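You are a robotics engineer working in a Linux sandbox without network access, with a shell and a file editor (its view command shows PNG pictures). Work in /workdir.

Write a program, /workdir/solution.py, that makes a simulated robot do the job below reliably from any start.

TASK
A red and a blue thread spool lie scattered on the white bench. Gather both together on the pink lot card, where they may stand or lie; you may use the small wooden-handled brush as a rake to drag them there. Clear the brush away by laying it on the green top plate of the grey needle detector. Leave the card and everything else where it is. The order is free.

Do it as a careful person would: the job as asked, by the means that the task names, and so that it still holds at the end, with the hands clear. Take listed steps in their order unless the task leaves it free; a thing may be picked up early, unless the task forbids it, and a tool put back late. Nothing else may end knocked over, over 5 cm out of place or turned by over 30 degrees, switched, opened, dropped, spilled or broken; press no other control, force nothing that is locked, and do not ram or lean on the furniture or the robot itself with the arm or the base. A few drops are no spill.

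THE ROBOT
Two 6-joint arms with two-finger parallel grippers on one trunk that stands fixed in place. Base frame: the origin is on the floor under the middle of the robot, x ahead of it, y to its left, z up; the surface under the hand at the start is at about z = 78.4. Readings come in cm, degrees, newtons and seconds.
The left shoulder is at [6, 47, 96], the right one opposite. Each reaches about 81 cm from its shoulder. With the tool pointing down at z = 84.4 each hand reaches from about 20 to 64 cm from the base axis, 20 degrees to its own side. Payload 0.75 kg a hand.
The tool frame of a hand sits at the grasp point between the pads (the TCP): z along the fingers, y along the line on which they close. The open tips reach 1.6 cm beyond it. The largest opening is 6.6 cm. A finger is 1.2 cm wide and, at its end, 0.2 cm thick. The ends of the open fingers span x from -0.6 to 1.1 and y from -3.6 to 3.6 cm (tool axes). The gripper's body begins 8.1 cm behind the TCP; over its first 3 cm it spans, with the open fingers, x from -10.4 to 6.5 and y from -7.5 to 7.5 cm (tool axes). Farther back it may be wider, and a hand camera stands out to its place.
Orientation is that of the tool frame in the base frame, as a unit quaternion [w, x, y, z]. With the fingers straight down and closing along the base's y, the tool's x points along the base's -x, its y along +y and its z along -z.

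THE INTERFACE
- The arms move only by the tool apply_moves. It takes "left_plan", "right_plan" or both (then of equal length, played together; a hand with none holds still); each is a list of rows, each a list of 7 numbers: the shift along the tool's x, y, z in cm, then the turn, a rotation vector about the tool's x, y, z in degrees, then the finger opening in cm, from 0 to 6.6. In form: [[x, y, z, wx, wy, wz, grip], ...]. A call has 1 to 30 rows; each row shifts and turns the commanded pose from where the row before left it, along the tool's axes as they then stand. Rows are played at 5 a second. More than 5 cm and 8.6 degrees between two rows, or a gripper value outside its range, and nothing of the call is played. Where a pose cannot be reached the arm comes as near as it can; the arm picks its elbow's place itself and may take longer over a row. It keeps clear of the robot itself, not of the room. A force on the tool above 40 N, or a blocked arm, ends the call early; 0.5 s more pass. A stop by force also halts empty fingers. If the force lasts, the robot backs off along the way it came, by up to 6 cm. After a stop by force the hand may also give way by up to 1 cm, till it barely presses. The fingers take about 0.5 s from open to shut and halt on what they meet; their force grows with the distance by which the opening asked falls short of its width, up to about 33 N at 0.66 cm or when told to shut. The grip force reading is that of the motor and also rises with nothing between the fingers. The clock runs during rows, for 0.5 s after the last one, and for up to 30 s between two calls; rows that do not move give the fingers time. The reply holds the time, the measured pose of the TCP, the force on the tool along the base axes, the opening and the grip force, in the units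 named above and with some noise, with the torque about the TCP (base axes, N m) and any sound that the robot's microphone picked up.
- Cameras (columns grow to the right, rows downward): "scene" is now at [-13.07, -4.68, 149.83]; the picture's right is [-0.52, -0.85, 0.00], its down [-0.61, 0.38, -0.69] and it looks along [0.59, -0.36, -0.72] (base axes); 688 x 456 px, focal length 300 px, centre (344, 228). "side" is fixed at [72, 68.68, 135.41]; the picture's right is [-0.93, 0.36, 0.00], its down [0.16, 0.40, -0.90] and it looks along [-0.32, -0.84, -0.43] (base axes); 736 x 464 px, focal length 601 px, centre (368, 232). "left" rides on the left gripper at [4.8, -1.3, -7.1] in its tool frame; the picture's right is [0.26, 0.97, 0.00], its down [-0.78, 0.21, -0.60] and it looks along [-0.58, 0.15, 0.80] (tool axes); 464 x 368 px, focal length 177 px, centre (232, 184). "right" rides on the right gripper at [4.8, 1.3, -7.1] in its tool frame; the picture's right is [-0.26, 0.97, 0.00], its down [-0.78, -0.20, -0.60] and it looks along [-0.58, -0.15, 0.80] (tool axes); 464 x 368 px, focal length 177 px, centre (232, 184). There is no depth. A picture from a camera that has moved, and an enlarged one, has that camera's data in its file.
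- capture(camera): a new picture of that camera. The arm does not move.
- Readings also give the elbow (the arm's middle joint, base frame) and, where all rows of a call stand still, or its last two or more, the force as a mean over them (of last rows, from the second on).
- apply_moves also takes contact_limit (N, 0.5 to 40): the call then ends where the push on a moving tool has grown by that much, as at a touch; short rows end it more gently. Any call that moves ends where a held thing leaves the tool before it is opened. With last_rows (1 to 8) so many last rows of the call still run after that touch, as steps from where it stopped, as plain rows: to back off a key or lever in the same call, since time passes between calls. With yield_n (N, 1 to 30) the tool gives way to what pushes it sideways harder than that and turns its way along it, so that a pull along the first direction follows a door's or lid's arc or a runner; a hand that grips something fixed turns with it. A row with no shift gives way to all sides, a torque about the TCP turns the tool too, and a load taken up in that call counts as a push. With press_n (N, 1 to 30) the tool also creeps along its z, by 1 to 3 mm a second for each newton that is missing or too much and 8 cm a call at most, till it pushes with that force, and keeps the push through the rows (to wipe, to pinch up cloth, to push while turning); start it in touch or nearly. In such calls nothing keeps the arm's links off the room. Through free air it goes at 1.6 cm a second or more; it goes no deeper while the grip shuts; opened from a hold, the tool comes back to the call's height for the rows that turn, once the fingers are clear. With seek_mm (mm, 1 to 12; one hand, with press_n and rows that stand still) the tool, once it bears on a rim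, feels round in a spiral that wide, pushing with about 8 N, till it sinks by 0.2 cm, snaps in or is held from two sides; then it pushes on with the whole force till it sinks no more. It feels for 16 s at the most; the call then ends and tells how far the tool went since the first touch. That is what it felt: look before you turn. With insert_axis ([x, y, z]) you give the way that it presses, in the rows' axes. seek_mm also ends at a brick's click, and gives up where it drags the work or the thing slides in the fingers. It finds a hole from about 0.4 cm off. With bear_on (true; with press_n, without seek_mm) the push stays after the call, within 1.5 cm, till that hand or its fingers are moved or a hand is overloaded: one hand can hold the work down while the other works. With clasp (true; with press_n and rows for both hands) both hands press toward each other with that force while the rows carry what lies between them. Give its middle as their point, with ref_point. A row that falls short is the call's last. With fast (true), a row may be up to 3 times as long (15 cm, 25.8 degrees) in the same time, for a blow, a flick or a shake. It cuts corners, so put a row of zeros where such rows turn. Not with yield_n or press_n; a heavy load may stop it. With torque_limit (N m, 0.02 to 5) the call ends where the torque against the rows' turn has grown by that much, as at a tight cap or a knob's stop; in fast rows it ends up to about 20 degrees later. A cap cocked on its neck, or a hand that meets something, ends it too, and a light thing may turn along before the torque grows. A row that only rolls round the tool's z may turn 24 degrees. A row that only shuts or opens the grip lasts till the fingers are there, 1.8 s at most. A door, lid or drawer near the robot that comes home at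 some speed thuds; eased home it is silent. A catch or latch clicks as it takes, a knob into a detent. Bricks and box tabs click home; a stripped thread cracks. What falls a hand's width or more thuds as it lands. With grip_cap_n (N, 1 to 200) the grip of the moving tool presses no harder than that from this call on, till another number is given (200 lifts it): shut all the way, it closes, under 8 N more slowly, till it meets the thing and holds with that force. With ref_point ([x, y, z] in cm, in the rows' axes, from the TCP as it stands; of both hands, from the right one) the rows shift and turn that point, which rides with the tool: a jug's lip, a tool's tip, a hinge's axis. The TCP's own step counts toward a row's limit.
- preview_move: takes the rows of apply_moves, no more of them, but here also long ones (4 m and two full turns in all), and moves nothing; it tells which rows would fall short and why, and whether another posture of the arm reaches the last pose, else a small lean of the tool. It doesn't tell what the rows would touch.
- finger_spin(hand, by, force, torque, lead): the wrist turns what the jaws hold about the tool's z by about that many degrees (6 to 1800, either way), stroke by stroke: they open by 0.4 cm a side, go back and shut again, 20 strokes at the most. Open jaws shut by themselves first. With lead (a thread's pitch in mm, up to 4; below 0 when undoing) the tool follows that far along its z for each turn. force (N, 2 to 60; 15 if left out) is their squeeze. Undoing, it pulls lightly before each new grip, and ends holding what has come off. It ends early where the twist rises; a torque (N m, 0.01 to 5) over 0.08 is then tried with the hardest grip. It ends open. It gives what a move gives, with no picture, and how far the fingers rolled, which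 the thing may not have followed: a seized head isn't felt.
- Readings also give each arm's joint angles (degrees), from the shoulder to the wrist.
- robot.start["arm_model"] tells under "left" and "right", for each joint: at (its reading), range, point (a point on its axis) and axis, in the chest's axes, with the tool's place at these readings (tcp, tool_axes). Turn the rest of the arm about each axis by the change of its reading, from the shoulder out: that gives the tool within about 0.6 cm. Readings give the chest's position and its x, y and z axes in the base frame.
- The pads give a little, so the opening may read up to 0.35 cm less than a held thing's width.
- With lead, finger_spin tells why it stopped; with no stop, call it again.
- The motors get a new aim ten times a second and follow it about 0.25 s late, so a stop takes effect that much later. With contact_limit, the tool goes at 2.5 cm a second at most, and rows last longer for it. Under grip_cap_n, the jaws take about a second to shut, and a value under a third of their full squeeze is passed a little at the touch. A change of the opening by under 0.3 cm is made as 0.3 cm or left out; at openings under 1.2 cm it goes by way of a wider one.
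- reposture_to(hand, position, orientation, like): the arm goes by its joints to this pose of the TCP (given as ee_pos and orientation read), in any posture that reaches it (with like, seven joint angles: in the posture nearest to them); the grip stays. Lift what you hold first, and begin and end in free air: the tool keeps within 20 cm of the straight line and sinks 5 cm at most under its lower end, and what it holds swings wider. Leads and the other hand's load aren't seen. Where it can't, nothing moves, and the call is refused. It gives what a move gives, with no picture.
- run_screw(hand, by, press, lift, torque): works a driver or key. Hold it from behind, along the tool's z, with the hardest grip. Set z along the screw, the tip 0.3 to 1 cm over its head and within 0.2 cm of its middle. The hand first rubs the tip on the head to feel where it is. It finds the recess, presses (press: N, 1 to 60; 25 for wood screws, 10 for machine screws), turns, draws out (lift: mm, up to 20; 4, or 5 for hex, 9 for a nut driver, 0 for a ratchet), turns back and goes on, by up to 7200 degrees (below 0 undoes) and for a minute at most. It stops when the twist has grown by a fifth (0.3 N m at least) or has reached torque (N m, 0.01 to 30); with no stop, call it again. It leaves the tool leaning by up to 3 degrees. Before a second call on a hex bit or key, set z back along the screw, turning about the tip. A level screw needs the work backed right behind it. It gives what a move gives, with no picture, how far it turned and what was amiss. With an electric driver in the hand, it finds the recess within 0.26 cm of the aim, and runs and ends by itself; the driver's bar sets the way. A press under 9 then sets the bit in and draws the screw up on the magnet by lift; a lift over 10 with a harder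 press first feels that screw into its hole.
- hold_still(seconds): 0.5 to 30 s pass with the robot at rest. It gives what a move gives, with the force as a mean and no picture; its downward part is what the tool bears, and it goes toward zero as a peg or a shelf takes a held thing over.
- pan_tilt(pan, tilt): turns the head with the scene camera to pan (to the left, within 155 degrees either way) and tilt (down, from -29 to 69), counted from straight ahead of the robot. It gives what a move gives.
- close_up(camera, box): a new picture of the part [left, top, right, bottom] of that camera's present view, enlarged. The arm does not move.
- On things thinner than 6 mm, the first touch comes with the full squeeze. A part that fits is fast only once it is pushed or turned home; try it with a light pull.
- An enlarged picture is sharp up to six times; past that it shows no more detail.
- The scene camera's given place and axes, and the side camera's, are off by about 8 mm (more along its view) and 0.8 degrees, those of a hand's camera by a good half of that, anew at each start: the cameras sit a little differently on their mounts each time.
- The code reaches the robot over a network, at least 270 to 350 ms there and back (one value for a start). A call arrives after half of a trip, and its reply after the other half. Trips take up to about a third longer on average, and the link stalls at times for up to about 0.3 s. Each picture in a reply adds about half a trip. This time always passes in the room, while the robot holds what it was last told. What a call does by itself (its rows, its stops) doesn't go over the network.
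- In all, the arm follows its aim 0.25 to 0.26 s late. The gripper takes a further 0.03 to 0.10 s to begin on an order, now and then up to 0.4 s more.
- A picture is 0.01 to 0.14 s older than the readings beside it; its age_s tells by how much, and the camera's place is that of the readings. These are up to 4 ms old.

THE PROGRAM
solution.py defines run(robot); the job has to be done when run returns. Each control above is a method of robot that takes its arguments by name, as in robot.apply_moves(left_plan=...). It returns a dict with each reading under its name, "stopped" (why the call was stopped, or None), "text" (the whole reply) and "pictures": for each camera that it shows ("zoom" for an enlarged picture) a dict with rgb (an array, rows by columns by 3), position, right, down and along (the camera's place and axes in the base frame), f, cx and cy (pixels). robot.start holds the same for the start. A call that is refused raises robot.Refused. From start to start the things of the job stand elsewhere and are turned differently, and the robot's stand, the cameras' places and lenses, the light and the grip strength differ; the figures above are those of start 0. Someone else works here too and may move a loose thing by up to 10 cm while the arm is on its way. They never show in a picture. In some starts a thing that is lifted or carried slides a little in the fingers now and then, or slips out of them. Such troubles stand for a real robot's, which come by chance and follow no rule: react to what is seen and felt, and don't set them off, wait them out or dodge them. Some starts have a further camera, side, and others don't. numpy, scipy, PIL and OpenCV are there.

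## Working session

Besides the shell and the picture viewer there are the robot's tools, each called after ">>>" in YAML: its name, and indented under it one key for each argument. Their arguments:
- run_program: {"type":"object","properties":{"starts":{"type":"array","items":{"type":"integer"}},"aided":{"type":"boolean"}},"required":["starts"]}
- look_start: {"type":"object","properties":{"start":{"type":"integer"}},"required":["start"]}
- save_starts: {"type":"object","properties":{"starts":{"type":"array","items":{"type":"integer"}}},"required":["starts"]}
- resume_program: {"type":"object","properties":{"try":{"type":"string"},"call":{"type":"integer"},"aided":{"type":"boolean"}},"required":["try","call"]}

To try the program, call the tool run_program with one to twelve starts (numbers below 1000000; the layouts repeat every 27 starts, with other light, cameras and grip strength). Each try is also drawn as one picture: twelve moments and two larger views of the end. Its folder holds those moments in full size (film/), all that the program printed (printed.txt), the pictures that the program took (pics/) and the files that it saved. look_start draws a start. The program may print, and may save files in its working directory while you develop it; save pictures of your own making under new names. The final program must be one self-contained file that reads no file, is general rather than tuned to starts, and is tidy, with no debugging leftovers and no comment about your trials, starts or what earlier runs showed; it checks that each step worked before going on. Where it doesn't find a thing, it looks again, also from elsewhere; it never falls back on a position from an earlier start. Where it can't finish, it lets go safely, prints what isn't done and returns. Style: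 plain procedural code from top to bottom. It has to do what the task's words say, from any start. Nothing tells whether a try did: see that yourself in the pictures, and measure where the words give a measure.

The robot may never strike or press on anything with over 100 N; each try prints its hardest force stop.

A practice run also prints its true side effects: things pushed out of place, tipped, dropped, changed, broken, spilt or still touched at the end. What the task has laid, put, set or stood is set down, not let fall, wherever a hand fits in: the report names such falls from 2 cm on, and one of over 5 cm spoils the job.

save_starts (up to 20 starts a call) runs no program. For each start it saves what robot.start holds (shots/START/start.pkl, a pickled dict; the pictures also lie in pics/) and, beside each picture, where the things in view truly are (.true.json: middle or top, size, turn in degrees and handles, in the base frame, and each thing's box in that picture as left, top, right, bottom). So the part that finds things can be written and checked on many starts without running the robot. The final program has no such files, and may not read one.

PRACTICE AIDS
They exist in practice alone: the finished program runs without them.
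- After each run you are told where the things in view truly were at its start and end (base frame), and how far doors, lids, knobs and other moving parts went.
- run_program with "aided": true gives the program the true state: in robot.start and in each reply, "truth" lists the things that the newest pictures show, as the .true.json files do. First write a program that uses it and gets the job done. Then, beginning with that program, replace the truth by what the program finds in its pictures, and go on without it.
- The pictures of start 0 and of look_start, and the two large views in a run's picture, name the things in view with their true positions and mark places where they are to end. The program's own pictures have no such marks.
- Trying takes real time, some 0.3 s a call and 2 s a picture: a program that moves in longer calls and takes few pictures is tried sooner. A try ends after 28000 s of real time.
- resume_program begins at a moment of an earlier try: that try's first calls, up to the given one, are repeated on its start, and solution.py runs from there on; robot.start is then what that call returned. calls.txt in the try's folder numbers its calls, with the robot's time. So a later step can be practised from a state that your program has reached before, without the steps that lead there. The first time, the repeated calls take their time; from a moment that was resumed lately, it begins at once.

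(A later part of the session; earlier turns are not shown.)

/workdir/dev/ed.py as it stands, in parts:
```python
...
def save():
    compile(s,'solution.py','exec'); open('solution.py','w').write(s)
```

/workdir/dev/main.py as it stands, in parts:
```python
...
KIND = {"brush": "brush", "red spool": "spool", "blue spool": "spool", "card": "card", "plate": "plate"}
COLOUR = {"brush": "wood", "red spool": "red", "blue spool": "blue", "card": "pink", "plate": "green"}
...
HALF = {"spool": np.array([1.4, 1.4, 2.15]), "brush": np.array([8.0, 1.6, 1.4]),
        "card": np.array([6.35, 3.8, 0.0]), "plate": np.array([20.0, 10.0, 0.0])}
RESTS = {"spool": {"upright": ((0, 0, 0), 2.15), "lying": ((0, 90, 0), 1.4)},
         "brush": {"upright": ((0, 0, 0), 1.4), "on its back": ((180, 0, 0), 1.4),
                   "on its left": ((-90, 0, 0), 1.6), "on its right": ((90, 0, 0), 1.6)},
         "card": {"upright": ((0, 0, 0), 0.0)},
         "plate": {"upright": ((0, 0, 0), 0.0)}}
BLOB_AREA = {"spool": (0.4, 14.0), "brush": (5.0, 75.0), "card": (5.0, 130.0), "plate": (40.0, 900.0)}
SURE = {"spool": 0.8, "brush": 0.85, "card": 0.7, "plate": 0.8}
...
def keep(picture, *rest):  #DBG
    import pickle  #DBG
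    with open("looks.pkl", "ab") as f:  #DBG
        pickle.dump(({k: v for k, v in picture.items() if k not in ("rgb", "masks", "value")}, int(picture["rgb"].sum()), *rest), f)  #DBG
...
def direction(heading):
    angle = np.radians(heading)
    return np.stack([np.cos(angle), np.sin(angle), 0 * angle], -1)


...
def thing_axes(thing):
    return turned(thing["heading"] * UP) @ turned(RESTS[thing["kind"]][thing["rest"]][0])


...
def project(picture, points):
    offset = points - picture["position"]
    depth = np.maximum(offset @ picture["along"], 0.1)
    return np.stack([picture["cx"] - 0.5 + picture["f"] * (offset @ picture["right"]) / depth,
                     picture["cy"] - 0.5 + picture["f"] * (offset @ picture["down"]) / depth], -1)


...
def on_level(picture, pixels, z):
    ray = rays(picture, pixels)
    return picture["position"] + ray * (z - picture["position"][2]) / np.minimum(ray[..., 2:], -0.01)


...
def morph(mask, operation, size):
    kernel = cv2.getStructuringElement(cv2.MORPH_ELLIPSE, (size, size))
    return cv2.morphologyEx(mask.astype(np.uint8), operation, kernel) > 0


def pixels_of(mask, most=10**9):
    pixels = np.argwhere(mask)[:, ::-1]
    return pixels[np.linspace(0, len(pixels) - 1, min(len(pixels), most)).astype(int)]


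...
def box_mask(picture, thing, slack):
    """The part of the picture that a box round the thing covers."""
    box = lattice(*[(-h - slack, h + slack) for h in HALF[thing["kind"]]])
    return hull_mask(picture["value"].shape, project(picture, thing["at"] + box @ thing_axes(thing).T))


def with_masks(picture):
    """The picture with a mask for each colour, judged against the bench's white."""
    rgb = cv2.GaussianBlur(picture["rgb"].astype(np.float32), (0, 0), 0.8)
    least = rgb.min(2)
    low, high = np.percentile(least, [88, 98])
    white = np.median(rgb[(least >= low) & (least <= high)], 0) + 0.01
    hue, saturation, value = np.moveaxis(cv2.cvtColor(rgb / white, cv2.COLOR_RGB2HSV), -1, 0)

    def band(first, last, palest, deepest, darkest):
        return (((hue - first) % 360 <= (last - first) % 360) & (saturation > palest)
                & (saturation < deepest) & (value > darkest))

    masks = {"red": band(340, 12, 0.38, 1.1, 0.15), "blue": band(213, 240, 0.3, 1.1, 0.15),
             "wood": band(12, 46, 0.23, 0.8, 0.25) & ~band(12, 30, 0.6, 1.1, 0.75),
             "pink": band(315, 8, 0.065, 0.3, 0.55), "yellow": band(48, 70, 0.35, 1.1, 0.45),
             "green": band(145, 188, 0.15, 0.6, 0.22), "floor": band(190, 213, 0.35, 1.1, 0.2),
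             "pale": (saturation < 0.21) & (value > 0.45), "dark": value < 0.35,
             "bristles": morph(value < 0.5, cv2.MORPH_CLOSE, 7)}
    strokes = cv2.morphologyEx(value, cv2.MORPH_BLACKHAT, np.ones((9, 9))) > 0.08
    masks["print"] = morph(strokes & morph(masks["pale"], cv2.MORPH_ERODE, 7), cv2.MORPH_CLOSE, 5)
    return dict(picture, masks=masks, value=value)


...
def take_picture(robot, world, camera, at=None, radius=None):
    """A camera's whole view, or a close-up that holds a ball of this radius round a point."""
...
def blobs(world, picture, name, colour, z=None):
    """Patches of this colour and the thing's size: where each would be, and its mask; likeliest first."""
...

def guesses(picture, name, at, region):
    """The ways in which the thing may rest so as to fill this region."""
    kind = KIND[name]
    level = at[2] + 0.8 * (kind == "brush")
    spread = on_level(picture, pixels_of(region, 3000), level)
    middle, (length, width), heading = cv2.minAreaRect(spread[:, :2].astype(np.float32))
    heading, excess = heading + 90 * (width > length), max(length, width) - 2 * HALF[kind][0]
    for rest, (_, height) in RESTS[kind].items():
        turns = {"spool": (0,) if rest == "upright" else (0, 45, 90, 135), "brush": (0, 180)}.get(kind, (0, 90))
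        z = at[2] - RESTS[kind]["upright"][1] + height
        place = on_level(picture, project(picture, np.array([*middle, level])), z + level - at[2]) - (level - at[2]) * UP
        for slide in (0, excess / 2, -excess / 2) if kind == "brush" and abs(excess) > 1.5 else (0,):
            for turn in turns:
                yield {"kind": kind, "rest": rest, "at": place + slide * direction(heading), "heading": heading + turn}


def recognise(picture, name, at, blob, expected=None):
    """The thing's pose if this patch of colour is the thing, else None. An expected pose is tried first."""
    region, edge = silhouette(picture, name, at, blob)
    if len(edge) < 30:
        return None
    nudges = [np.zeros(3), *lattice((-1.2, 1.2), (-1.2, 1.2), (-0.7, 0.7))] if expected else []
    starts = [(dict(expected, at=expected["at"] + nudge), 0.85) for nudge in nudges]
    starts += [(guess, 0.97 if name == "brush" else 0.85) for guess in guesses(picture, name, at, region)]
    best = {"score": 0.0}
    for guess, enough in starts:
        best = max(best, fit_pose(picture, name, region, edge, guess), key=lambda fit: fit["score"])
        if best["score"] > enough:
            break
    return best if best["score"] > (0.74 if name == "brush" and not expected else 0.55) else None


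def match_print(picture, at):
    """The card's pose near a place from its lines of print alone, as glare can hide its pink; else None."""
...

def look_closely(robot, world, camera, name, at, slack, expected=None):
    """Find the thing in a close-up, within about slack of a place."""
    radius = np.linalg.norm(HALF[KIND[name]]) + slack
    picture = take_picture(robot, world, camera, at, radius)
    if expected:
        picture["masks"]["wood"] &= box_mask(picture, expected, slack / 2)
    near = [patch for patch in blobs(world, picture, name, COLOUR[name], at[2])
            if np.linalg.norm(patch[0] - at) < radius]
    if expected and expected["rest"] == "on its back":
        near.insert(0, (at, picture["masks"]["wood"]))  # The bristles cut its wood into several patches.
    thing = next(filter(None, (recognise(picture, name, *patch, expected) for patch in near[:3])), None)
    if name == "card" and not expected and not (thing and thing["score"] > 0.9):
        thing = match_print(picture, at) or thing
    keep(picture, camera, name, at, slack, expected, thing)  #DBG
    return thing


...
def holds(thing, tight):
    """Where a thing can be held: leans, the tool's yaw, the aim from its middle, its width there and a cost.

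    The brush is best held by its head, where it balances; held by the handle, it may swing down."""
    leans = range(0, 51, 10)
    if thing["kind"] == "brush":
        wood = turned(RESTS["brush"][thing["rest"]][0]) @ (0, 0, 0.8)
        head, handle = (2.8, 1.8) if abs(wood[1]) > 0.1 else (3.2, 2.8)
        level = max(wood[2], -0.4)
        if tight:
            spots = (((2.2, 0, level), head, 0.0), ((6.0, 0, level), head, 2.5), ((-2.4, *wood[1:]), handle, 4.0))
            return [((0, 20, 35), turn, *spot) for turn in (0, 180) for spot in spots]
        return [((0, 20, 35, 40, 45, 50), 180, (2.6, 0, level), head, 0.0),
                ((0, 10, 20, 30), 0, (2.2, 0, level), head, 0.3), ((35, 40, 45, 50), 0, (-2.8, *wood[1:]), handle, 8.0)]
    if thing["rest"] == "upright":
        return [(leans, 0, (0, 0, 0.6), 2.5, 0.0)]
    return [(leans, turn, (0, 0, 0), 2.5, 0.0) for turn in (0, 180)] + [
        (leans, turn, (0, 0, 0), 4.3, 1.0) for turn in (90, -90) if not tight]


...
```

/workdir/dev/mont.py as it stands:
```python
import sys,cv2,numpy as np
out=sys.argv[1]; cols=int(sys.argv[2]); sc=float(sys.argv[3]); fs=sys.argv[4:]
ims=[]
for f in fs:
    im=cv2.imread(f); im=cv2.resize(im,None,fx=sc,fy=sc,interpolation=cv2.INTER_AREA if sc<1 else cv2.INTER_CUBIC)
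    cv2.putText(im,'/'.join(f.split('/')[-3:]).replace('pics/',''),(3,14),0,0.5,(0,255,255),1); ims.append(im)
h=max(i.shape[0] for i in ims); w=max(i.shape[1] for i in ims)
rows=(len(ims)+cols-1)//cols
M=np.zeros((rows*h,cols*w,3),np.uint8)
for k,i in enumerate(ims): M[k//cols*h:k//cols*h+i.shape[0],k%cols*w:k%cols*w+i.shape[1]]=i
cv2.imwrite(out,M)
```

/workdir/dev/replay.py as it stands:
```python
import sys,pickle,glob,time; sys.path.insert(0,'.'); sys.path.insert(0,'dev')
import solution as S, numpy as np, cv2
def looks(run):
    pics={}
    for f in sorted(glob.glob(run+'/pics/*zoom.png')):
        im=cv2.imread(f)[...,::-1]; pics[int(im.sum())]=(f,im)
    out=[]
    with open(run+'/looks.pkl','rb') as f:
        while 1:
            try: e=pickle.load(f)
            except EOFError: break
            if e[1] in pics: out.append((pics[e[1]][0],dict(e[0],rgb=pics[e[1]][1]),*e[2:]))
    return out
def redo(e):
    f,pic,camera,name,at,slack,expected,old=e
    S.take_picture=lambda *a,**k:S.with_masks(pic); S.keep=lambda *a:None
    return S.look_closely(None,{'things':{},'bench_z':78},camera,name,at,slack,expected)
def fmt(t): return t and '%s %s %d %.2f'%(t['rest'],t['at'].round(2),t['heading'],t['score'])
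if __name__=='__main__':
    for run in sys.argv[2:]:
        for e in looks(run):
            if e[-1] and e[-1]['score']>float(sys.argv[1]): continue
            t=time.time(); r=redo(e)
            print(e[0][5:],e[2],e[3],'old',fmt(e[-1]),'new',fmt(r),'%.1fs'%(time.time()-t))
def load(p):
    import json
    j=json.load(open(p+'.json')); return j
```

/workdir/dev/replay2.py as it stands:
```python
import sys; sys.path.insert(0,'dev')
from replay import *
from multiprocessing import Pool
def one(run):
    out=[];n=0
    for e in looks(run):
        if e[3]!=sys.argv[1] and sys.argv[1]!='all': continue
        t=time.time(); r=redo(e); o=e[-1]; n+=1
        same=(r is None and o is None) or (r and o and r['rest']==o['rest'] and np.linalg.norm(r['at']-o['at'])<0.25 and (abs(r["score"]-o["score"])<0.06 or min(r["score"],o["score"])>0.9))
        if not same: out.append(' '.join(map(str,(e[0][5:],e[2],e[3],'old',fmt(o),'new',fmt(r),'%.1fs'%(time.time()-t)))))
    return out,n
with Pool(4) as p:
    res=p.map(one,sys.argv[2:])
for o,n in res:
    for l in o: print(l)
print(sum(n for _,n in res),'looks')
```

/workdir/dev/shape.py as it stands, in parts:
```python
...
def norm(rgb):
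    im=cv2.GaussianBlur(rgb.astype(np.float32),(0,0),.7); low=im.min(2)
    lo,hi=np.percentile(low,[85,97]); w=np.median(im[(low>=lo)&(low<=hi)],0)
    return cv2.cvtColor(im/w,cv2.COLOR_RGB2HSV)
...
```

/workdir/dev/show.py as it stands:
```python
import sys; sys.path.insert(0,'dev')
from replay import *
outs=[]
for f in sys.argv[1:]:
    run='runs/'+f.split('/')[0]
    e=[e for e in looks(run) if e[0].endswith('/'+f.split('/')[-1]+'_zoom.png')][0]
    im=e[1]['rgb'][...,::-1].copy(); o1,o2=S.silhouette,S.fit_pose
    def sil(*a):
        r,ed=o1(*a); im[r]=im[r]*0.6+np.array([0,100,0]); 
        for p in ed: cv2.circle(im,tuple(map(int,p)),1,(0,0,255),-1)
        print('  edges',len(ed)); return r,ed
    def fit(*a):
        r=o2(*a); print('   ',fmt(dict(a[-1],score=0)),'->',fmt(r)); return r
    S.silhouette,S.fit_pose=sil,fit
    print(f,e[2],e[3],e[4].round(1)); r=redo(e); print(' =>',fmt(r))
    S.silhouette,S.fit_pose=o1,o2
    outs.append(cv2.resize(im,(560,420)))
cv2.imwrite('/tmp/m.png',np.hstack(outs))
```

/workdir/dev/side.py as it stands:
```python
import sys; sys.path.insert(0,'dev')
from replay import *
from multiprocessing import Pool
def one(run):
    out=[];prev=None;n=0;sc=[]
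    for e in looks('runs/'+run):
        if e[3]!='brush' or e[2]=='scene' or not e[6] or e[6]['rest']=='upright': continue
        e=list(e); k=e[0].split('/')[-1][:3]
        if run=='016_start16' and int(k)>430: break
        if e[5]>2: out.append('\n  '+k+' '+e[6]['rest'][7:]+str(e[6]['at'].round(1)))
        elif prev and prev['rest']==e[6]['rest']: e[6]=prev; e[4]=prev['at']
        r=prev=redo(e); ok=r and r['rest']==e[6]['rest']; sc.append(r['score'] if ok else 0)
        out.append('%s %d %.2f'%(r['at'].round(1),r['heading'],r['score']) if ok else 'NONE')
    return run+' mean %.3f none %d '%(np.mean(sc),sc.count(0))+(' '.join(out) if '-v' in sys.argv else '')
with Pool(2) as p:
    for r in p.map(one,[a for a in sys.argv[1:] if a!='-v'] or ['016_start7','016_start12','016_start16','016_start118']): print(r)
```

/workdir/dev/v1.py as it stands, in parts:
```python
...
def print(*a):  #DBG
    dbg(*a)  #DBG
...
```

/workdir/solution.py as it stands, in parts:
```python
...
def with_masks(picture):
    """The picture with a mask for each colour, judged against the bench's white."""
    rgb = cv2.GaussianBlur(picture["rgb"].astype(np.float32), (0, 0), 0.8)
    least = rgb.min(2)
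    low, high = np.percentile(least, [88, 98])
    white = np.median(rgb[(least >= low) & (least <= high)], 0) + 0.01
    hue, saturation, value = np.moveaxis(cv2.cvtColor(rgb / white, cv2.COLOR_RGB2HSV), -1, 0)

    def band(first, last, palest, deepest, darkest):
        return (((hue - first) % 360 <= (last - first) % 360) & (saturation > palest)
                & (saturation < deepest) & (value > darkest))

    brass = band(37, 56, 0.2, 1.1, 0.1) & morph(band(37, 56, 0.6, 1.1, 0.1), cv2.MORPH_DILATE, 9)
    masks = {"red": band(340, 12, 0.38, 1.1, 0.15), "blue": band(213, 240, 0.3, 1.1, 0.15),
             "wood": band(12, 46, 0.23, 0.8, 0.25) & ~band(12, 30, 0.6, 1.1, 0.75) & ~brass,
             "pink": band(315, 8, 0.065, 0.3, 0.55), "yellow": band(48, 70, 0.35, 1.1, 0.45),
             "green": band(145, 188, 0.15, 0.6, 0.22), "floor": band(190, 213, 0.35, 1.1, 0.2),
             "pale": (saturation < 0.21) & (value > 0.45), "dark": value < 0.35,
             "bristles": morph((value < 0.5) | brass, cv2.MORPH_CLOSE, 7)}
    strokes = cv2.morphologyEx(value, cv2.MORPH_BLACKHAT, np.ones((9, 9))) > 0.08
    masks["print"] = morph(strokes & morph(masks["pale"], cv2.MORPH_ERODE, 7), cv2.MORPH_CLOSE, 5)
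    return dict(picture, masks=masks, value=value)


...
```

View /tmp/m.png

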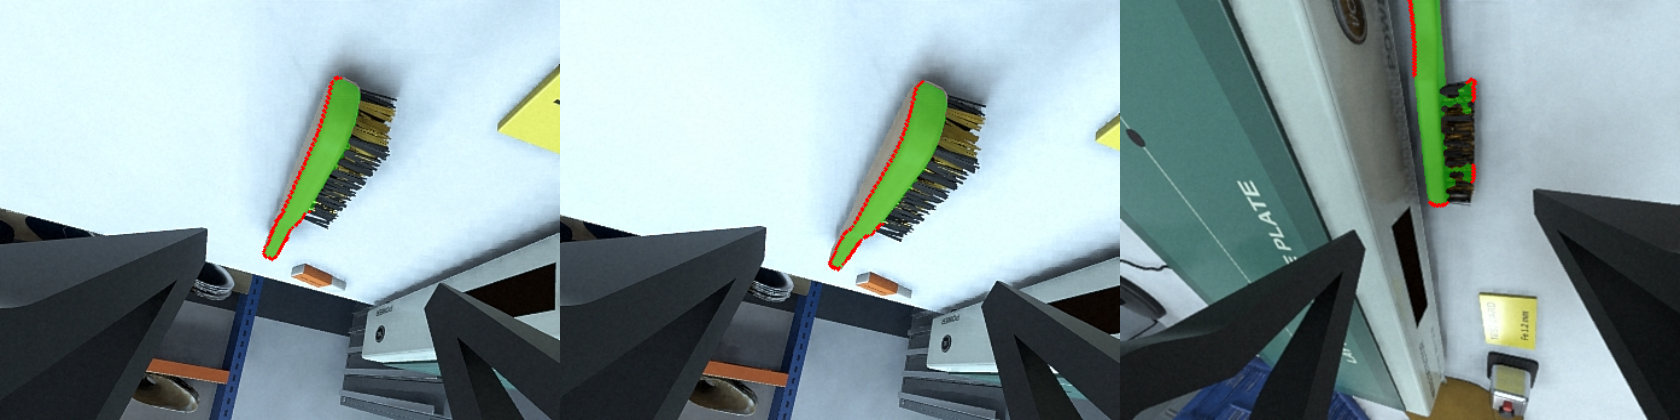

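```bash
cd /workdir && python - <<'P'
import sys; sys.path.insert(0,'dev'); from ed import *
rep('''morph(band(37, 56, 0.6, 1.1, 0.1), cv2.MORPH_DILATE, 9)''','''morph(band(37, 56, 0.58, 1.1, 0.1), cv2.MORPH_DILATE, 11)''')
rep('''    strokes = cv2''','''    masks["sheen"] = morph(band(0, 36, 0.08, 0.8, 0.58), cv2.MORPH_OPEN, 5)
    strokes = cv2''')
rep('''    if expected:
        picture["masks"]["wood"] &= box_mask(picture, expected, slack / 2)
''','''    if expected and name == "brush":
        picture["masks"]["wood"] |= picture["masks"]["sheen"] & morph(picture["masks"]["wood"], cv2.MORPH_DILATE, 31)
    if expected:
        picture["masks"]["wood"] &= box_mask(picture, expected, slack / 2)
''')
save()
P
time OMP_NUM_THREADS=1 python dev/side.py; OMP_NUM_THREADS=1 python dev/side.py -v 016_start16
```

```text
016_start7 mean 0.957 none 0 
016_start12 mean 0.936 none 1 
016_start16 mean 0.923 none 1 
016_start118 mean 0.964 none 0 
016_start16 mean 0.923 none 1 
  052 left[49.9 22.5 78.9] [49.8 22.3 78. ] 90 0.86 
  069 left[49.9 22.5 78.9] [49.7 21.3 78. ] 91 0.97 
  086 left[49.9 22.5 78.9] [50.  22.  77.6] 91 0.97 [49.9 21.7 77.7] 91 0.99 [50.3 22.1 78. ] 90 0.87 
  194 left[52.2 22.6 78.4] [49.5 21.7 78.2] 91 0.99 [49.9 21.7 78.3] 90 0.88 
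  212 left[49.5 21.1 77.8] [50.1 21.1 77.6] 91 1.00 
  228 left[49.5 21.1 77.8] [49.9 21.  77.9] 90 1.00 
  244 left[49.5 21.1 77.8] [50.2 21.7 77.5] 90 0.96 
  259 left[49.5 21.1 77.8] [49.8 20.8 78.2] 90 0.99 
  275 left[49.5 21.1 77.8] [50.1 21.2 77.6] 90 1.00 
  290 left[49.5 21.1 77.8] NONE 
  305 left[49.5 21.1 77.8] [50.2 21.7 77.5] 90 0.98 
  320 left[49.5 21.1 77.8] [50.8 22.8 77.4] 91 0.96 [50.6 22.5 77.6] 91 0.96 [50.7 22.4 77.5] 91 0.98 
  346 left[50.7 22.4 77.6] [51.3 23.4 77.2] 92 0.94 [51.1 23.1 77.6] 92 0.99 [51.2 23.1 77.8] 92 0.94 
  386 left[50.4 24.1 77.7] [51.1 24.6 78.3] 170 0.93 [50.9 24.3 78.3] 169 0.99 [50.9 24.2 78.3] 169 0.99 
  421 left[51.8 24.1 78.3] [52.2 24.8 77.4] 179 0.89 [51.9 24.3 78.3] -179 0.99 [51.9 24.1 78.4] -179 0.99
real	0m17.866s
user	0m26.983s
sys	0m0.982s
```

```bash
cd /workdir && python - <<'P'
import sys; sys.path.insert(0,'dev'); from ed import *
rep('''    masks["sheen"] = morph(band(0, 36, 0.08, 0.8, 0.58), cv2.MORPH_OPEN, 5)
''','''    masks["sheen"] = morph(band(0, 36, 0.07, 0.8, 0.55), cv2.MORPH_OPEN, 5) & morph(masks["wood"], cv2.MORPH_DILATE, 35)
''')
fn('look_closely','''
def find_near(world, picture, name, at, slack, expected):
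    """The thing's pose from the likeliest patch of its colour near a place, or None."""
    if expected:
        picture["masks"]["wood"] &= box_mask(picture, expected, slack / 2)
    near = [patch for patch in blobs(world, picture, name, COLOUR[name], at[2])
            if np.linalg.norm(patch[0] - at) < np.linalg.norm(HALF[KIND[name]]) + slack]
    if expected and expected["rest"] == "on its back":
        near.insert(0, (at, picture["masks"]["wood"]))  # The bristles cut its wood into several patches.
    return next(filter(None, (recognise(picture, name, *patch, expected) for patch in near[:3])), None)


def score_of(thing):
    return thing["score"] if thing else 0.0


def look_closely(robot, world, camera, name, at, slack, expected=None):
    """Find the thing in a close-up, within about slack of a place. If unsure, allow for glare on it."""
    picture = take_picture(robot, world, camera, at, np.linalg.norm(HALF[KIND[name]]) + slack)
    thing = find_near(world, picture, name, at, slack, expected)
    if name == "card" and not expected and score_of(thing) < 0.9:
        thing = match_print(picture, at) or thing
    if name == "brush" and score_of(thing) < SURE["brush"]:
        picture["masks"]["wood"] |= picture["masks"]["sheen"]
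        thing = max(thing, find_near(world, picture, name, at, slack, expected), key=score_of)
    keep(picture, camera, name, at, slack, expected, thing)  #DBG
    return thing
''')
rep('''key=lambda fit: fit["score"])''','''key=score_of)''')
save()
P
time OMP_NUM_THREADS=1 python dev/side.py; sed -i 's/Pool(4)/Pool(2)/' dev/replay2.py; time OMP_NUM_THREADS=1 timeout 550 python dev/replay2.py brush runs/014_* runs/015_* | cut -c1-200
```

```text
016_start7 mean 0.976 none 0 
016_start12 mean 0.943 none 1 
016_start16 mean 0.931 none 1 
016_start118 mean 0.970 none 0 
014_start22/pics/010_zoom.png scene brush old upright [ 51.79 -45.23  78.73] -177 0.99 new upright [ 51.97 -45.34  78.55] -177 1.00 0.2s
014_start23/pics/019_zoom.png right brush old upright [ 30.31 -27.71  82.26] -101 0.65 new upright [ 28.08 -30.41  78.62] 74 0.92 0.2s
014_start23/pics/038_zoom.png right brush old on its back [ 29.29 -25.68  84.42] -105 0.72 new upright [ 28.24 -30.26  78.63] 73 0.93 0.2s
015_start108/pics/095_zoom.png scene brush old upright [53.34 72.68 79.36] 40 0.69 new None 4.7s
015_start108/pics/105_zoom.png left brush old upright [51.62 71.28 79.68] 45 0.87 new None 5.3s
015_start108/pics/107_zoom.png left brush old upright [53.2  73.14 81.37] -143 0.61 new None 4.5s
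015_start108/pics/114_zoom.png scene brush old upright [53.68 73.05 79.06] 39 0.69 new None 4.2s
015_start108/pics/123_zoom.png left brush old upright [53.76 73.13 81.05] -145 0.69 new None 5.6s
015_start108/pics/130_zoom.png scene brush old upright [53.67 73.05 79.07] 39 0.70 new None 4.5s
015_start108/pics/139_zoom.png left brush old upright [50.76 70.62 81.48] 44 0.55 new None 6.6s
015_start108/pics/141_zoom.png left brush old upright [48.98 69.57 83.04] 40 0.61 new None 5.5s
015_start108/pics/150_zoom.png scene brush old upright [53.64 73.02 79.07] 39 0.71 new None 4.8s
015_start108/pics/164_zoom.png scene brush old upright [53.94 73.34 78.77] 39 0.72 new None 4.8s
015_start108/pics/201_zoom.png scene brush old upright [53.64 72.99 79.07] 40 0.70 new None 4.6s
015_start108/pics/218_zoom.png scene brush old upright [53.92 73.34 78.77] 39 0.72 new None 4.9s
015_start108/pics/258_zoom.png scene brush old upright [53.38 72.71 79.36] 39 0.69 new None 4.5s
015_start108/pics/266_zoom.png left brush old upright [52.47 72.53 82.95] -143 0.67 new on its right [49.99 79.84 82.21] 123 0.61 3.9s
015_start108/pics/273_zoom.png scene brush old upright [53.36 72.69 79.4 ] 39 0.69 new None 4.5s
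015_start108/pics/281_zoom.png left brush old upright [53.14 72.74 83.09] -144 0.66 new on its right [50.1  79.66 82.15] 133 0.62 3.7s
015_start108/pics/288_zoom.png scene brush old upright [53.64 73.   79.1 ] 39 0.69 new None 4.3s
015_start108/pics/296_zoom.png left brush old upright [48.56 69.23 84.24] 39 0.55 new None 6.2s
015_start108/pics/305_zoom.png scene brush old upright [53.62 73.02 79.08] 39 0.73 new None 4.2s
015_start108/pics/313_zoom.png left brush old upright [52.39 72.58 83.15] -142 0.68 new on its right [49.56 79.23 82.3 ] 128 0.61 3.9s
015_start108/pics/320_zoom.png scene brush old upright [53.93 73.37 78.75] 39 0.71 new None 4.1s
015_start108/pics/334_zoom.png scene brush old upright [53.63 73.03 79.05] 39 0.70 new None 4.0s
015_start108/pics/342_zoom.png left brush old upright [53.11 72.7  83.19] -144 0.65 new on its right [53.83 75.22 82.31] 155 0.57 5.2s
015_start108/pics/348_zoom.png scene brush old upright [53.93 73.32 78.81] 39 0.68 new None 4.2s
015_start108/pics/362_zoom.png scene brush old upright [53.67 73.04 79.06] 39 0.69 new None 4.2s
015_start117/pics/022_zoom.png left brush old on its left [38.2  24.21 79.59] -159 0.61 new upright [38.48 23.28 79.37] -157 0.60 4.4s
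015_start119/pics/042_zoom.png scene brush old on its left [ 39.94 -38.12  79.63] 140 0.95 new on its left [ 38.77 -39.24  79.79] -39 0.75 3.0s
015_start119/pics/051_zoom.png right brush old on its left [ 46.33 -38.19  80.71] 134 0.91 new on its right [ 46.86 -38.73  79.99] -45 1.00 2.6s
015_start119/pics/058_zoom.png scene brush old on its left [ 45.53 -38.93  79.72] 137 0.92 new on its right [ 45.45 -38.76  79.8 ] -41 0.98 1.3s
015_start119/pics/067_zoom.png right brush old on its left [ 46.15 -39.95  79.3 ] -44 0.93 new on its right [ 47.16 -38.71  79.37] -45 0.99 2.3s
015_start119/pics/074_zoom.png scene brush old on its left [ 45.53 -38.94  79.73] 137 0.90 new on its right [ 45.46 -38.77  79.79] -41 0.97 1.3s
015_start119/pics/083_zoom.png right brush old on its left [ 46.01 -39.73  79.29] -44 0.91 new on its right [ 47.04 -38.45  79.4 ] -45 1.00 2.2s
015_start119/pics/090_zoom.png scene brush old on its left [ 45.53 -38.93  79.7 ] 137 0.90 new on its right [ 45.46 -38.77  79.79] -41 0.97 0.5s
015_start119/pics/099_zoom.png right brush old on its right [ 47.14 -37.04  80.6 ] -37 0.57 new on its right [ 47.24 -38.97  79.42] -45 0.99 2.4s
015_start119/pics/106_zoom.png scene brush old on its left [ 45.54 -38.94  79.73] 137 0.90 new on its right [ 45.47 -38.78  79.76] -41 0.97 0.5s
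015_start119/pics/146_zoom.png scene brush old on its left [ 45.53 -38.93  79.73] 137 0.91 new on its right [ 45.46 -38.77  79.77] -41 0.98 1.3s
015_start119/pics/161_zoom.png scene brush old on its left [ 45.52 -38.93  79.75] 137 0.89 new on its right [ 45.47 -38.78  79.77] -41 0.97 1.2s
015_start119/pics/201_zoom.png scene brush old on its left [ 45.55 -38.95  79.71] 137 0.91 new on its right [ 45.5  -38.8   79.72] -41 0.97 1.4s
015_start119/pics/209_zoom.png right brush old on its left [ 46.3  -40.08  79.14] -44 0.93 new on its right [ 47.31 -38.82  79.23] -45 1.00 2.1s
015_start119/pics/216_zoom.png scene brush old on its left [ 45.52 -38.94  79.75] 137 0.89 new on its right [ 45.46 -38.77  79.78] -41 0.98 1.2s
015_start119/pics/224_zoom.png right brush old on its left [ 46.09 -39.55  78.98] -44 0.95 new on its right [ 47.13 -38.28  79.16] -45 1.00 2.0s
015_start119/pics/231_zoom.png scene brush old on its left [ 45.52 -38.92  79.71] 137 0.91 new on its right [ 45.46 -38.78  79.78] -41 0.97 0.5s
015_start119/pics/239_zoom.png right brush old on its left [ 46.18 -39.8   79.03] -44 0.95 new on its right [ 47.2  -38.48  79.26] -45 1.00 2.0s
015_start119/pics/246_zoom.png scene brush old on its left [ 45.54 -38.94  79.69] 137 0.91 new on its right [ 45.45 -38.77  79.8 ] -41 0.97 0.5s
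015_start119/pics/254_zoom.png right brush old on its left [ 48.31 -40.43  78.16] 135 0.75 new on its right [ 47.4  -39.03  79.36] -45 0.99 2.4s
015_start119/pics/263_zoom.png scene brush old on its left [ 45.53 -38.94  79.73] 137 0.90 new on its right [ 45.42 -38.74  79.83] -41 0.97 1.4s
015_start119/pics/271_zoom.png right brush old on its left [ 47.74 -38.72  79.25] 134 0.95 new on its right [ 47.5  -38.55  79.52] -45 0.99 2.2s
015_start119/pics/273_zoom.png right brush old on its left [ 46.39 -39.99  79.31] -45 0.94 new on its right [ 47.42 -38.73  79.4 ] -45 0.98 2.5s
015_start119/pics/280_zoom.png scene brush old on its left [ 45.52 -38.93  79.71] 137 0.90 new on its right [ 45.48 -38.79  79.76] -41 0.97 0.5s
015_start119/pics/288_zoom.png right brush old on its left [ 47.34 -38.35  79.  ] 134 0.90 new on its right [ 47.22 -38.11  79.44] -45 1.00 2.1s
015_start119/pics/290_zoom.png right brush old on its left [ 47.63 -38.87  78.51] 134 0.86 new on its right [ 47.39 -38.4   79.23] -45 0.99 2.2s
015_start119/pics/292_zoom.png right brush old on its left [ 46.29 -39.62  79.21] -45 0.95 new on its right [ 47.39 -38.4   79.3 ] -45 0.99 2.3s
015_start119/pics/299_zoom.png scene brush old on its left [ 45.54 -38.94  79.69] 137 0.91 new on its right [ 45.5  -38.8   79.73] -41 0.97 0.5s
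015_start119/pics/307_zoom.png right brush old on its left [ 47.76 -38.94  78.62] 134 0.91 new on its right [ 47.37 -38.45  79.34] -45 1.00 2.1s
015_start119/pics/309_zoom.png right brush old on its left [ 46.45 -39.83  79.19] -45 0.95 new on its right [ 47.49 -38.59  79.28] -45 0.99 2.4s
015_start119/pics/316_zoom.png scene brush old on its left [ 45.54 -38.93  79.72] 137 0.91 new on its right [ 45.45 -38.77  79.8 ] -41 0.97 0.6s
015_start119/pics/324_zoom.png right brush old on its left [ 48.41 -39.74  78.72] 135 0.87 new on its right [ 47.45 -38.79  79.62] -45 0.99 2.2s
015_start119/pics/333_zoom.png scene brush old on its left [ 45.52 -38.93  79.73] 137 0.91 new on its right [ 45.47 -38.78  79.78] -41 0.97 0.5s
257 looks
real	0m33.329s
user	0m42.185s
sys	0m1.480s

real	2m28.794s
user	3m45.985s
sys	0m6.446s
```

```bash
cd /workdir && OMP_NUM_THREADS=1 python dev/show.py 015_start117/022 015_start119/042 016_start16/290 > /tmp/o.txt; awk '!/^    /{print;n=0} /^    /{if($NF>0.6 && n++<5)print}' /tmp/o.txt
```

```text
015_start117/022 left brush [36.9 26.3 78.6]
  edges 123
  edges 135
 => upright [38.48 23.28 79.37] -157 0.60
015_start119/042 scene brush [ 40.1 -39.   79.5]
  edges 160
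    on its left [ 39.01 -38.35  79.61] 320 0.00 -> on its left [ 38.77 -39.24  79.79] -39 0.75
  edges 160
  edges 160
    on its left [ 38.99 -38.37  79.61] 320 0.00 -> on its left [ 38.59 -39.12  80.08] -39 0.74
 => on its left [ 38.77 -39.24  79.79] -39 0.75
016_start16/290 left brush [49.5 21.1 77.8]
  edges 160
  edges 160
 => None
```

View /tmp/m.png

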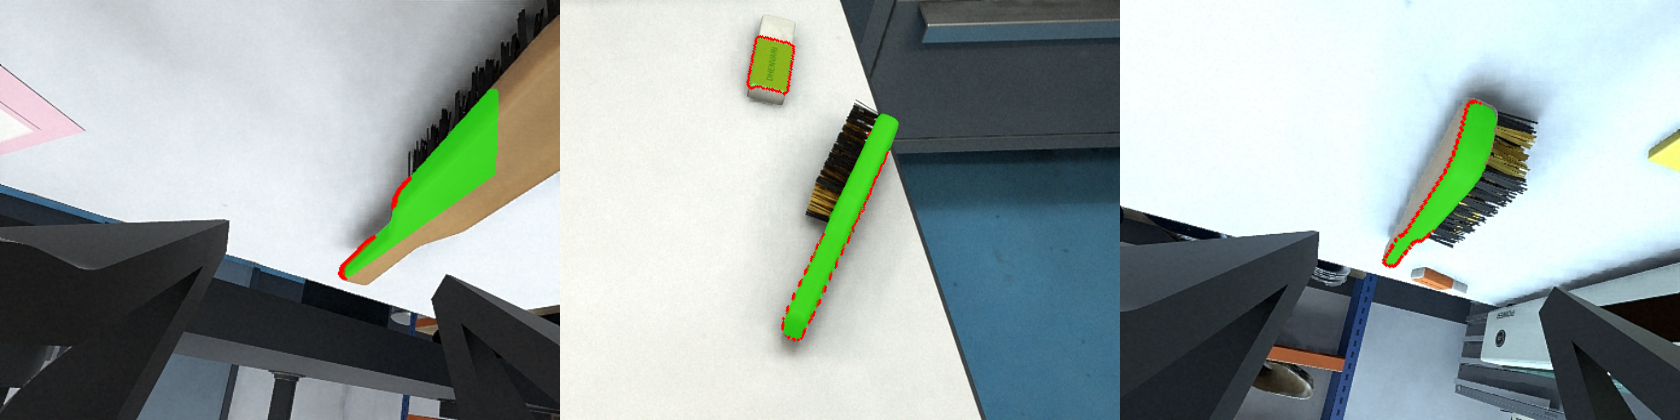

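```bash
cd /workdir && awk '/015_start119/{p=1} /016_start16/{p=0} p' /tmp/o.txt | head -12
```

```text
015_start119/042 scene brush [ 40.1 -39.   79.5]
  edges 160
    upright [ 39.12 -38.44  79.46] 140 0.00 -> upright [ 38.95 -37.51  79.44] 136 0.29
    upright [ 39.12 -38.44  79.46] 320 0.00 -> upright [ 39.4  -38.04  79.44] -32 0.30
    on its back [ 39.12 -38.44  79.46] 140 0.00 -> on its back [ 39.61 -37.88  79.39] 136 0.19
    on its back [ 39.12 -38.44  79.46] 320 0.00 -> on its back [ 39.57 -38.46  79.29] -40 0.25
    on its left [ 39.01 -38.35  79.61] 140 0.00 -> on its left [ 37.76 -37.99  79.61] 140 0.02
    on its left [ 39.01 -38.35  79.61] 320 0.00 -> on its left [ 38.77 -39.24  79.79] -39 0.75
    on its right [ 39.01 -38.35  79.61] 140 0.00 -> on its right [ 38.81 -39.28  79.73] 140 0.58
    on its right [ 39.01 -38.35  79.61] 320 0.00 -> on its right [ 39.36 -38.83  79.81] -47 0.23
  edges 160
    upright [ 50.38 -37.82  79.46] 154 0.00 -> upright [ 50.54 -38.02  79.58] 168 0.14
```

```bash
cd /workdir && python - <<'P'
import sys; sys.path.insert(0,'dev'); from ed import *
fn('guesses','''
def guesses(picture, name, at, region):
    """The ways in which the thing may rest so as to fill this region; of the brush, it holds only the wood."""
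    kind = KIND[name]
    spread = on_level(picture, pixels_of(region, 3000), at[2])
    middle, (length, width), heading = cv2.minAreaRect(spread[:, :2].astype(np.float32))
    pixel = project(picture, np.array([*middle, at[2]]))
    heading, excess = heading + 90 * (width > length), max(length, width) - 2 * HALF[kind][0]
    slides = (0, excess / 2, -excess / 2) if kind == "brush" and abs(excess) > 1.5 else (0,)
    for rest, (_, height) in RESTS[kind].items():
        turns = {"spool": (0,) if rest == "upright" else (0, 45, 90, 135), "brush": (0, 180)}.get(kind, (0, 90))
        for slide, turn in product(slides, turns):
            guess = {"kind": kind, "rest": rest, "heading": heading + turn}
            offset = thing_axes(guess) @ BRUSH_WOOD * (kind == "brush")
            place = on_level(picture, pixel, at[2] - RESTS[kind]["upright"][1] + height + offset[2])
            yield dict(guess, at=place - offset + slide * direction(heading))
''')
rep('''BLOB_AREA =''','''BRUSH_WOOD = np.array([0.0, 0.0, 0.8])
BLOB_AREA =''')
rep('''[0]) @ (0, 0, 0.8)''','''[0]) @ BRUSH_WOOD''')
rep('''(0.74 if name == "brush" and not expected else 0.55)''','''((0.68 if expected else 0.76) if name == "brush" else 0.55)''')
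save()
P
time OMP_NUM_THREADS=1 timeout 570 python dev/replay2.py brush runs/012_* runs/013_* runs/014_* runs/015_* runs/016_* | awk '{ if ($(NF-1)=="None" || $(NF-1)<0.9) print}' | grep -v start108 | cut -c1-200
```

```text
real	9m30.012s
user	0m0.214s
sys	0m0.027s
```

```bash
cd /workdir && pkill -f replay2; cat > dev/replay2.py <<'P'
import sys; sys.path.insert(0,'dev')
from replay import *
from multiprocessing import Pool
def one(run):
    n=0
    if not glob.glob(run+'/looks.pkl'): return 0
    for e in looks(run):
        if e[3]!=sys.argv[1] and sys.argv[1]!='all': continue
        t=time.time(); r=redo(e); o=e[-1]; n+=1
        same=(r is None and o is None) or (r and o and r['rest']==o['rest'] and np.linalg.norm(r['at']-o['at'])<0.3 and (abs(r["score"]-o["score"])<0.06 or min(r["score"],o["score"])>0.9))
        better=r and r['score']>0.9 and (not o or r['score']>o['score'])
        if not same and not better: print(e[0][5:-9],e[2],'old',fmt(o),'new',fmt(r),flush=True)
    return n
with Pool(2) as p: print(sum(p.map(one,sys.argv[2:],1)),'looks')
P
time OMP_NUM_THREADS=1 timeout 570 python dev/replay2.py brush $(ls -d runs/014_* runs/015_* runs/016_* | grep -v start108) | cut -c1-200
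```

```text
015_start117/pics/022 left old on its left [38.2  24.21 79.59] -159 0.61 new None
016_start118/pics/244 scene old on its back [75.84 48.08 87.19] -179 0.99 new on its back [76.18 48.24 86.94] -179 0.99
016_start118/pics/288 scene old on its back [75.83 48.07 87.19] -179 0.98 new on its back [76.15 48.22 86.96] -179 0.98
016_start12/pics/273 right old on its right [ 59.15 -32.86  77.86] 85 0.99 new on its right [ 59.03 -33.11  78.07] 84 0.99
016_start12/pics/310 right old None new on its right [ 59.26 -33.05  78.6 ] 87 0.89
016_start16/pics/196 left old None new on its left [50.06 21.36 78.03] 91 0.88
016_start12/pics/342 right old on its back [ 58.77 -33.32  79.45] 88 0.59 new None
016_start16/pics/449 scene old on its left [50.52 24.45 79.19] 135 0.84 new on its left [50.76 24.51 78.91] 135 0.88
016_start16/pics/480 scene old on its left [51.06 23.98 78.98] 135 0.86 new on its left [51.31 24.06 78.68] 135 0.90
016_start16/pics/513 scene old on its left [49.83 24.28 78.97] 135 0.85 new on its left [50.06 24.34 78.69] 135 0.90
016_start16/pics/585 scene old on its left [50.72 23.78 79.06] 134 0.83 new on its left [50.93 23.83 78.81] 134 0.89
016_start16/pics/624 scene old on its left [50.78 23.79 79.04] 134 0.84 new on its left [51.07 23.89 78.69] 134 0.89
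016_start16/pics/627 scene old on its left [50.59 23.75 79.25] 134 0.82 new on its left [50.92 23.85 78.87] 134 0.87
016_start16/pics/701 scene old on its left [50.92 23.83 79.06] 136 0.82 new on its left [51.19 23.94 78.71] 135 0.88
016_start16/pics/704 scene old on its left [50.78 23.8  79.2 ] 136 0.84 new on its left [51.03 23.88 78.9 ] 135 0.87
016_start16/pics/742 scene old on its left [50.58 23.83 79.3 ] 134 0.81 new on its left [50.91 23.92 78.92] 133 0.86
016_start16/pics/773 scene old on its left [50.2  24.13 79.02] 135 0.83 new on its left [50.42 24.22 78.74] 135 0.86
016_start16/pics/806 scene old on its left [50.58 24.23 78.97] 136 0.86 new on its left [50.76 24.31 78.72] 136 0.86
016_start16/pics/876 scene old on its left [50.62 23.86 79.06] 135 0.83 new on its left [50.82 23.93 78.81] 135 0.87
016_start16/pics/879 scene old on its left [50.49 23.84 79.2 ] 135 0.85 new on its left [50.8  23.93 78.84] 135 0.90
016_start7/pics/370 right old upright [39.63 -0.03 78.52] 154 0.59 new on its left [40.12  0.96 79.47] 162 0.89
016_start21/pics/090 left old None new on its left [68.33 30.28 78.99] 157 0.77
016_start21/pics/096 scene old None new upright [ 21.26 -69.76  78.96] 97 0.77
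618 looks
real	8m17.510s
user	11m6.753s
sys	0m7.908s
```

```bash
cd /workdir && python - <<'P'
import sys; sys.path.insert(0,'dev'); from ed import *
rep("(0.68 if expected else 0.76)","(0.68 if expected else 0.79)")
save()
P
grep -v "low \|path z" runs/016_start22/log.txt | sed -n 1,30p | cut -c1-150; OMP_NUM_THREADS=1 python - <<'P'
import sys; sys.path.insert(0,'dev')
from replay import *
print([(e[0][-12:-9],e[3]) for e in looks('runs/016_start22') if e[3] in('brush','plate')][:12])
P
ls runs/016_start22 runs/016_start22/film | head -40
```

```text
    mount [-0.15 -0.08  0.71]
    mount [-0.04 -0.   -0.07]
  seen plate upright [ 76.1 -57.   85.9] 50 score 1.00 z 85.1
  seen brush upright [ 51.4 -45.   79.2] -178 score 0.99 z 78.7
  seen card upright [ 46.7 -21.1  77.8] 62 score 1.00 z 77.4
  seen red spool upright [ 66.1 -18.9  79.9] 169 score 0.92 z 78.8
  seen blue spool upright [ 56.3 -11.7  79.9] 176 score 0.92 z 78.8
    true brush [52.7, -44.6, 78.9] -177.0 0 h1.1
Moving the brush onto the plate with the right hand.
    style 20 0 180 2.6 o6.6 skew 0 cost 0.0+4.0 t 3.9
    look ('upright', ([ 53.44, -44.67,  79.33]), -177, (1.0)) tcp [ 45.83 -45.17  89.76]
    look ('upright', ([ 53.3 , -44.54,  79.22]), -177, (1.0)) tcp [ 47.83 -45.07  86.23]
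    look ('upright', ([ 53.19, -44.46,  79.23]), -177, (1.0)) tcp [ 49.23 -44.81  84.39]
    off [ 0.15 -0.03  0.09]
    gap 3.04 shift [1.83 0.5  0.04] [  3.  24.   0. 114.   0.  22.  -1.]
    to [ 67.2 -67.8  87.3] 160.0 put 5.9
DROP at -3
The brush slipped from the fingers.
  seen plate upright [ 76.2 -57.   85.9] 50 score 1.00 z 85.1
  seen brush on its back [ 59.7 -54.2  79.2] -126 score 1.00 z 78.4
  seen card upright [ 46.7 -21.1  77.8] 62 score 1.00 z 77.4
  seen red spool upright [ 66.1 -18.9  79.9] 170 score 0.92 z 78.8
  seen blue spool upright [ 56.3 -11.7  79.9] 173 score 0.92 z 78.8
    true brush [61.1, -54.1, 78.9] -127.0 180 h1.1
Moving the red spool onto the card with the right hand.
    style 40 0 0 0 o6.6 skew -150 cost 0.0+0.3 t 42.1
    look ('upright', ([ 68.92, -17.54,  80.04]), 170, (0.94)) tcp [ 62.2  -20.49  88.77]
    look ('upright', ([ 68.61, -17.6 ,  80.11]), 170, (0.93)) tcp [ 64.6  -19.18  84.87]
    look ('upright', ([ 68.54, -17.68,  80.12]), 170, (0.93)) tcp [ 66.16 -18.46  83.8 ]
    look ('upright', ([ 68.45, -17.67,  80.11]), 170, (0.91)) tcp [ 67.3  -17.79  82.18]
[('006', 'plate'), ('009', 'plate'), ('010', 'brush'), ('020', 'brush'), ('022', 'brush'), ('025', 'brush'), ('039', 'plate'), ('040', 'brush'), ('082', 'plate'), ('083', 'brush'), ('101', 'plate'), ('102', 'brush')]
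runs/016_start22:
calls.txt
film
film.png
log.txt
looks.pkl
pics
printed.txt
solution.py

runs/016_start22/film:
00_0s.png
01_11s.png
02_28s.png
03_42s.png
04_59s.png
05_76s.png
06_88s.png
07_100s.png
08_115s.png
09_137s.png
10_163s.png
11_167s.png
```

```bash
cd /workdir && python dev/mont.py /tmp/m.png 2 0.95 runs/016_start22/pics/039_zoom.png runs/016_start22/pics/040_zoom.png
```

```text
(no output)
```

View /tmp/m.png

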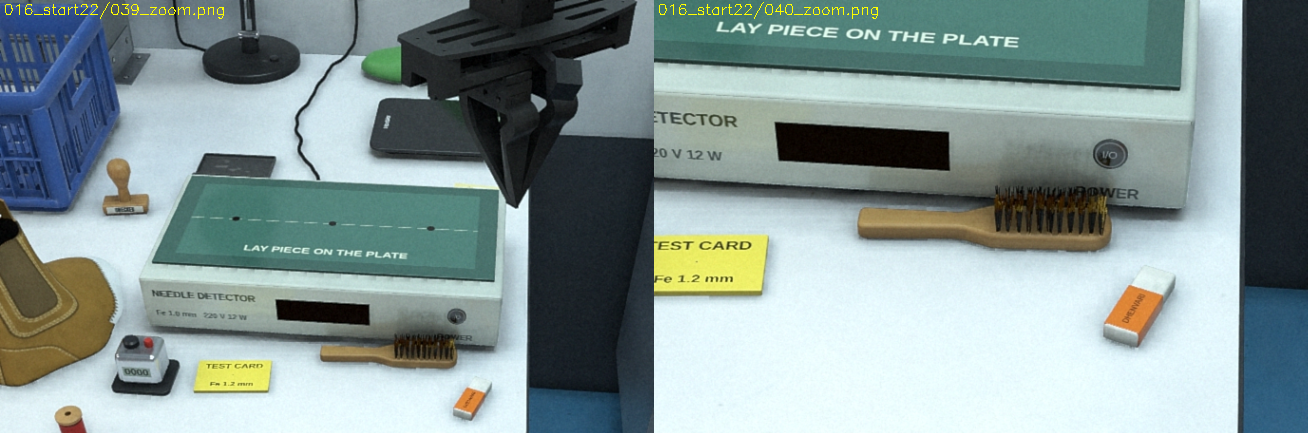

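```bash
cd /workdir && python - <<'P'
import json,glob
for f in sorted(glob.glob('shots/*/pics/*scene.true.json'))[:3]:
    j=json.load(open(f))
    j=j if isinstance(j,list) else j.get('things',j)
    for t in j:
        if 'detect' in t['name'] or 'plate' in t['name']: print(f[6:9],{k:v for k,v in t.items() if k!='box'})
print(sorted({t['name'] for t in j}))
P
OMP_NUM_THREADS=1 python - <<'P'
import sys; sys.path.insert(0,'dev')
from replay import *
E=[e for e in looks('runs/016_start22') if e[0][-12:-9] in('039','040')]
pl=E[0][-1]; outs=[]
for e in E:
    im=e[1]['rgb'][...,::-1].copy()
    for hy,c in ((12.8,(0,0,255)),(11.5,(255,0,0))):
      for z in (-0.5,-8.1):
        P=np.array([(-21,-hy,z),(21,-hy,z),(21,hy,z),(-21,hy,z)])@S.thing_axes(pl).T+pl['at']
        cv2.polylines(im,[np.int32(S.project(e[1],P).round())],True,c,1)
    outs.append(im)
cv2.imwrite('/tmp/m.png',np.hstack(outs))
P
```

```text
0/p {'name': 'detector plate', 'top': [77.0, -24.6, 86.5], 'size': [38.0, 19.0], 'yaw': -90.0}
0/p {'name': 'detector power key', 'centre': [64.3, -40.7, 83.3], 'handles': [[64.2, -40.7, 83.3]], 'moves': 'slides', 'axis': [1.0, 0.01, 0.0], 'now': -0.0, 'shut_open': [0.0, 0.2]}
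0/p {'name': 'detector test card', 'centre': [56.1, -17.5, 78.6], 'size': [8.5, 5.4, 0.5], 'yaw': -83.0, 'tilt': 0, 'foot_top_z': [78.4, 78.9]}
1/p {'name': 'detector plate', 'top': [76.2, -18.0, 85.2], 'size': [38.0, 19.0], 'yaw': -94.0}
1/p {'name': 'detector power key', 'centre': [62.5, -33.1, 82.0], 'handles': [[62.3, -33.1, 82.0]], 'moves': 'slides', 'axis': [1.0, -0.06, 0.0], 'now': -0.0, 'shut_open': [0.0, 0.2]}
1/p {'name': 'detector test card', 'centre': [56.5, -7.7, 77.3], 'size': [8.5, 5.4, 0.5], 'yaw': -88.0, 'tilt': 0, 'foot_top_z': [77.1, 77.6]}
10/ {'name': 'detector plate', 'top': [81.0, 33.2, 85.4], 'size': [38.0, 19.0], 'yaw': -84.0}
10/ {'name': 'detector test card', 'centre': [59.8, 40.0, 77.5], 'size': [8.5, 5.4, 0.5], 'yaw': -78.0, 'tilt': 0, 'foot_top_z': [77.3, 77.8]}
['count key', 'detector plate', 'detector test card', 'eraser', 'lot card', 'single boot upper from beside the counter', 'suede brush', 'tally counter', 'thread spool', 'zero key']
```

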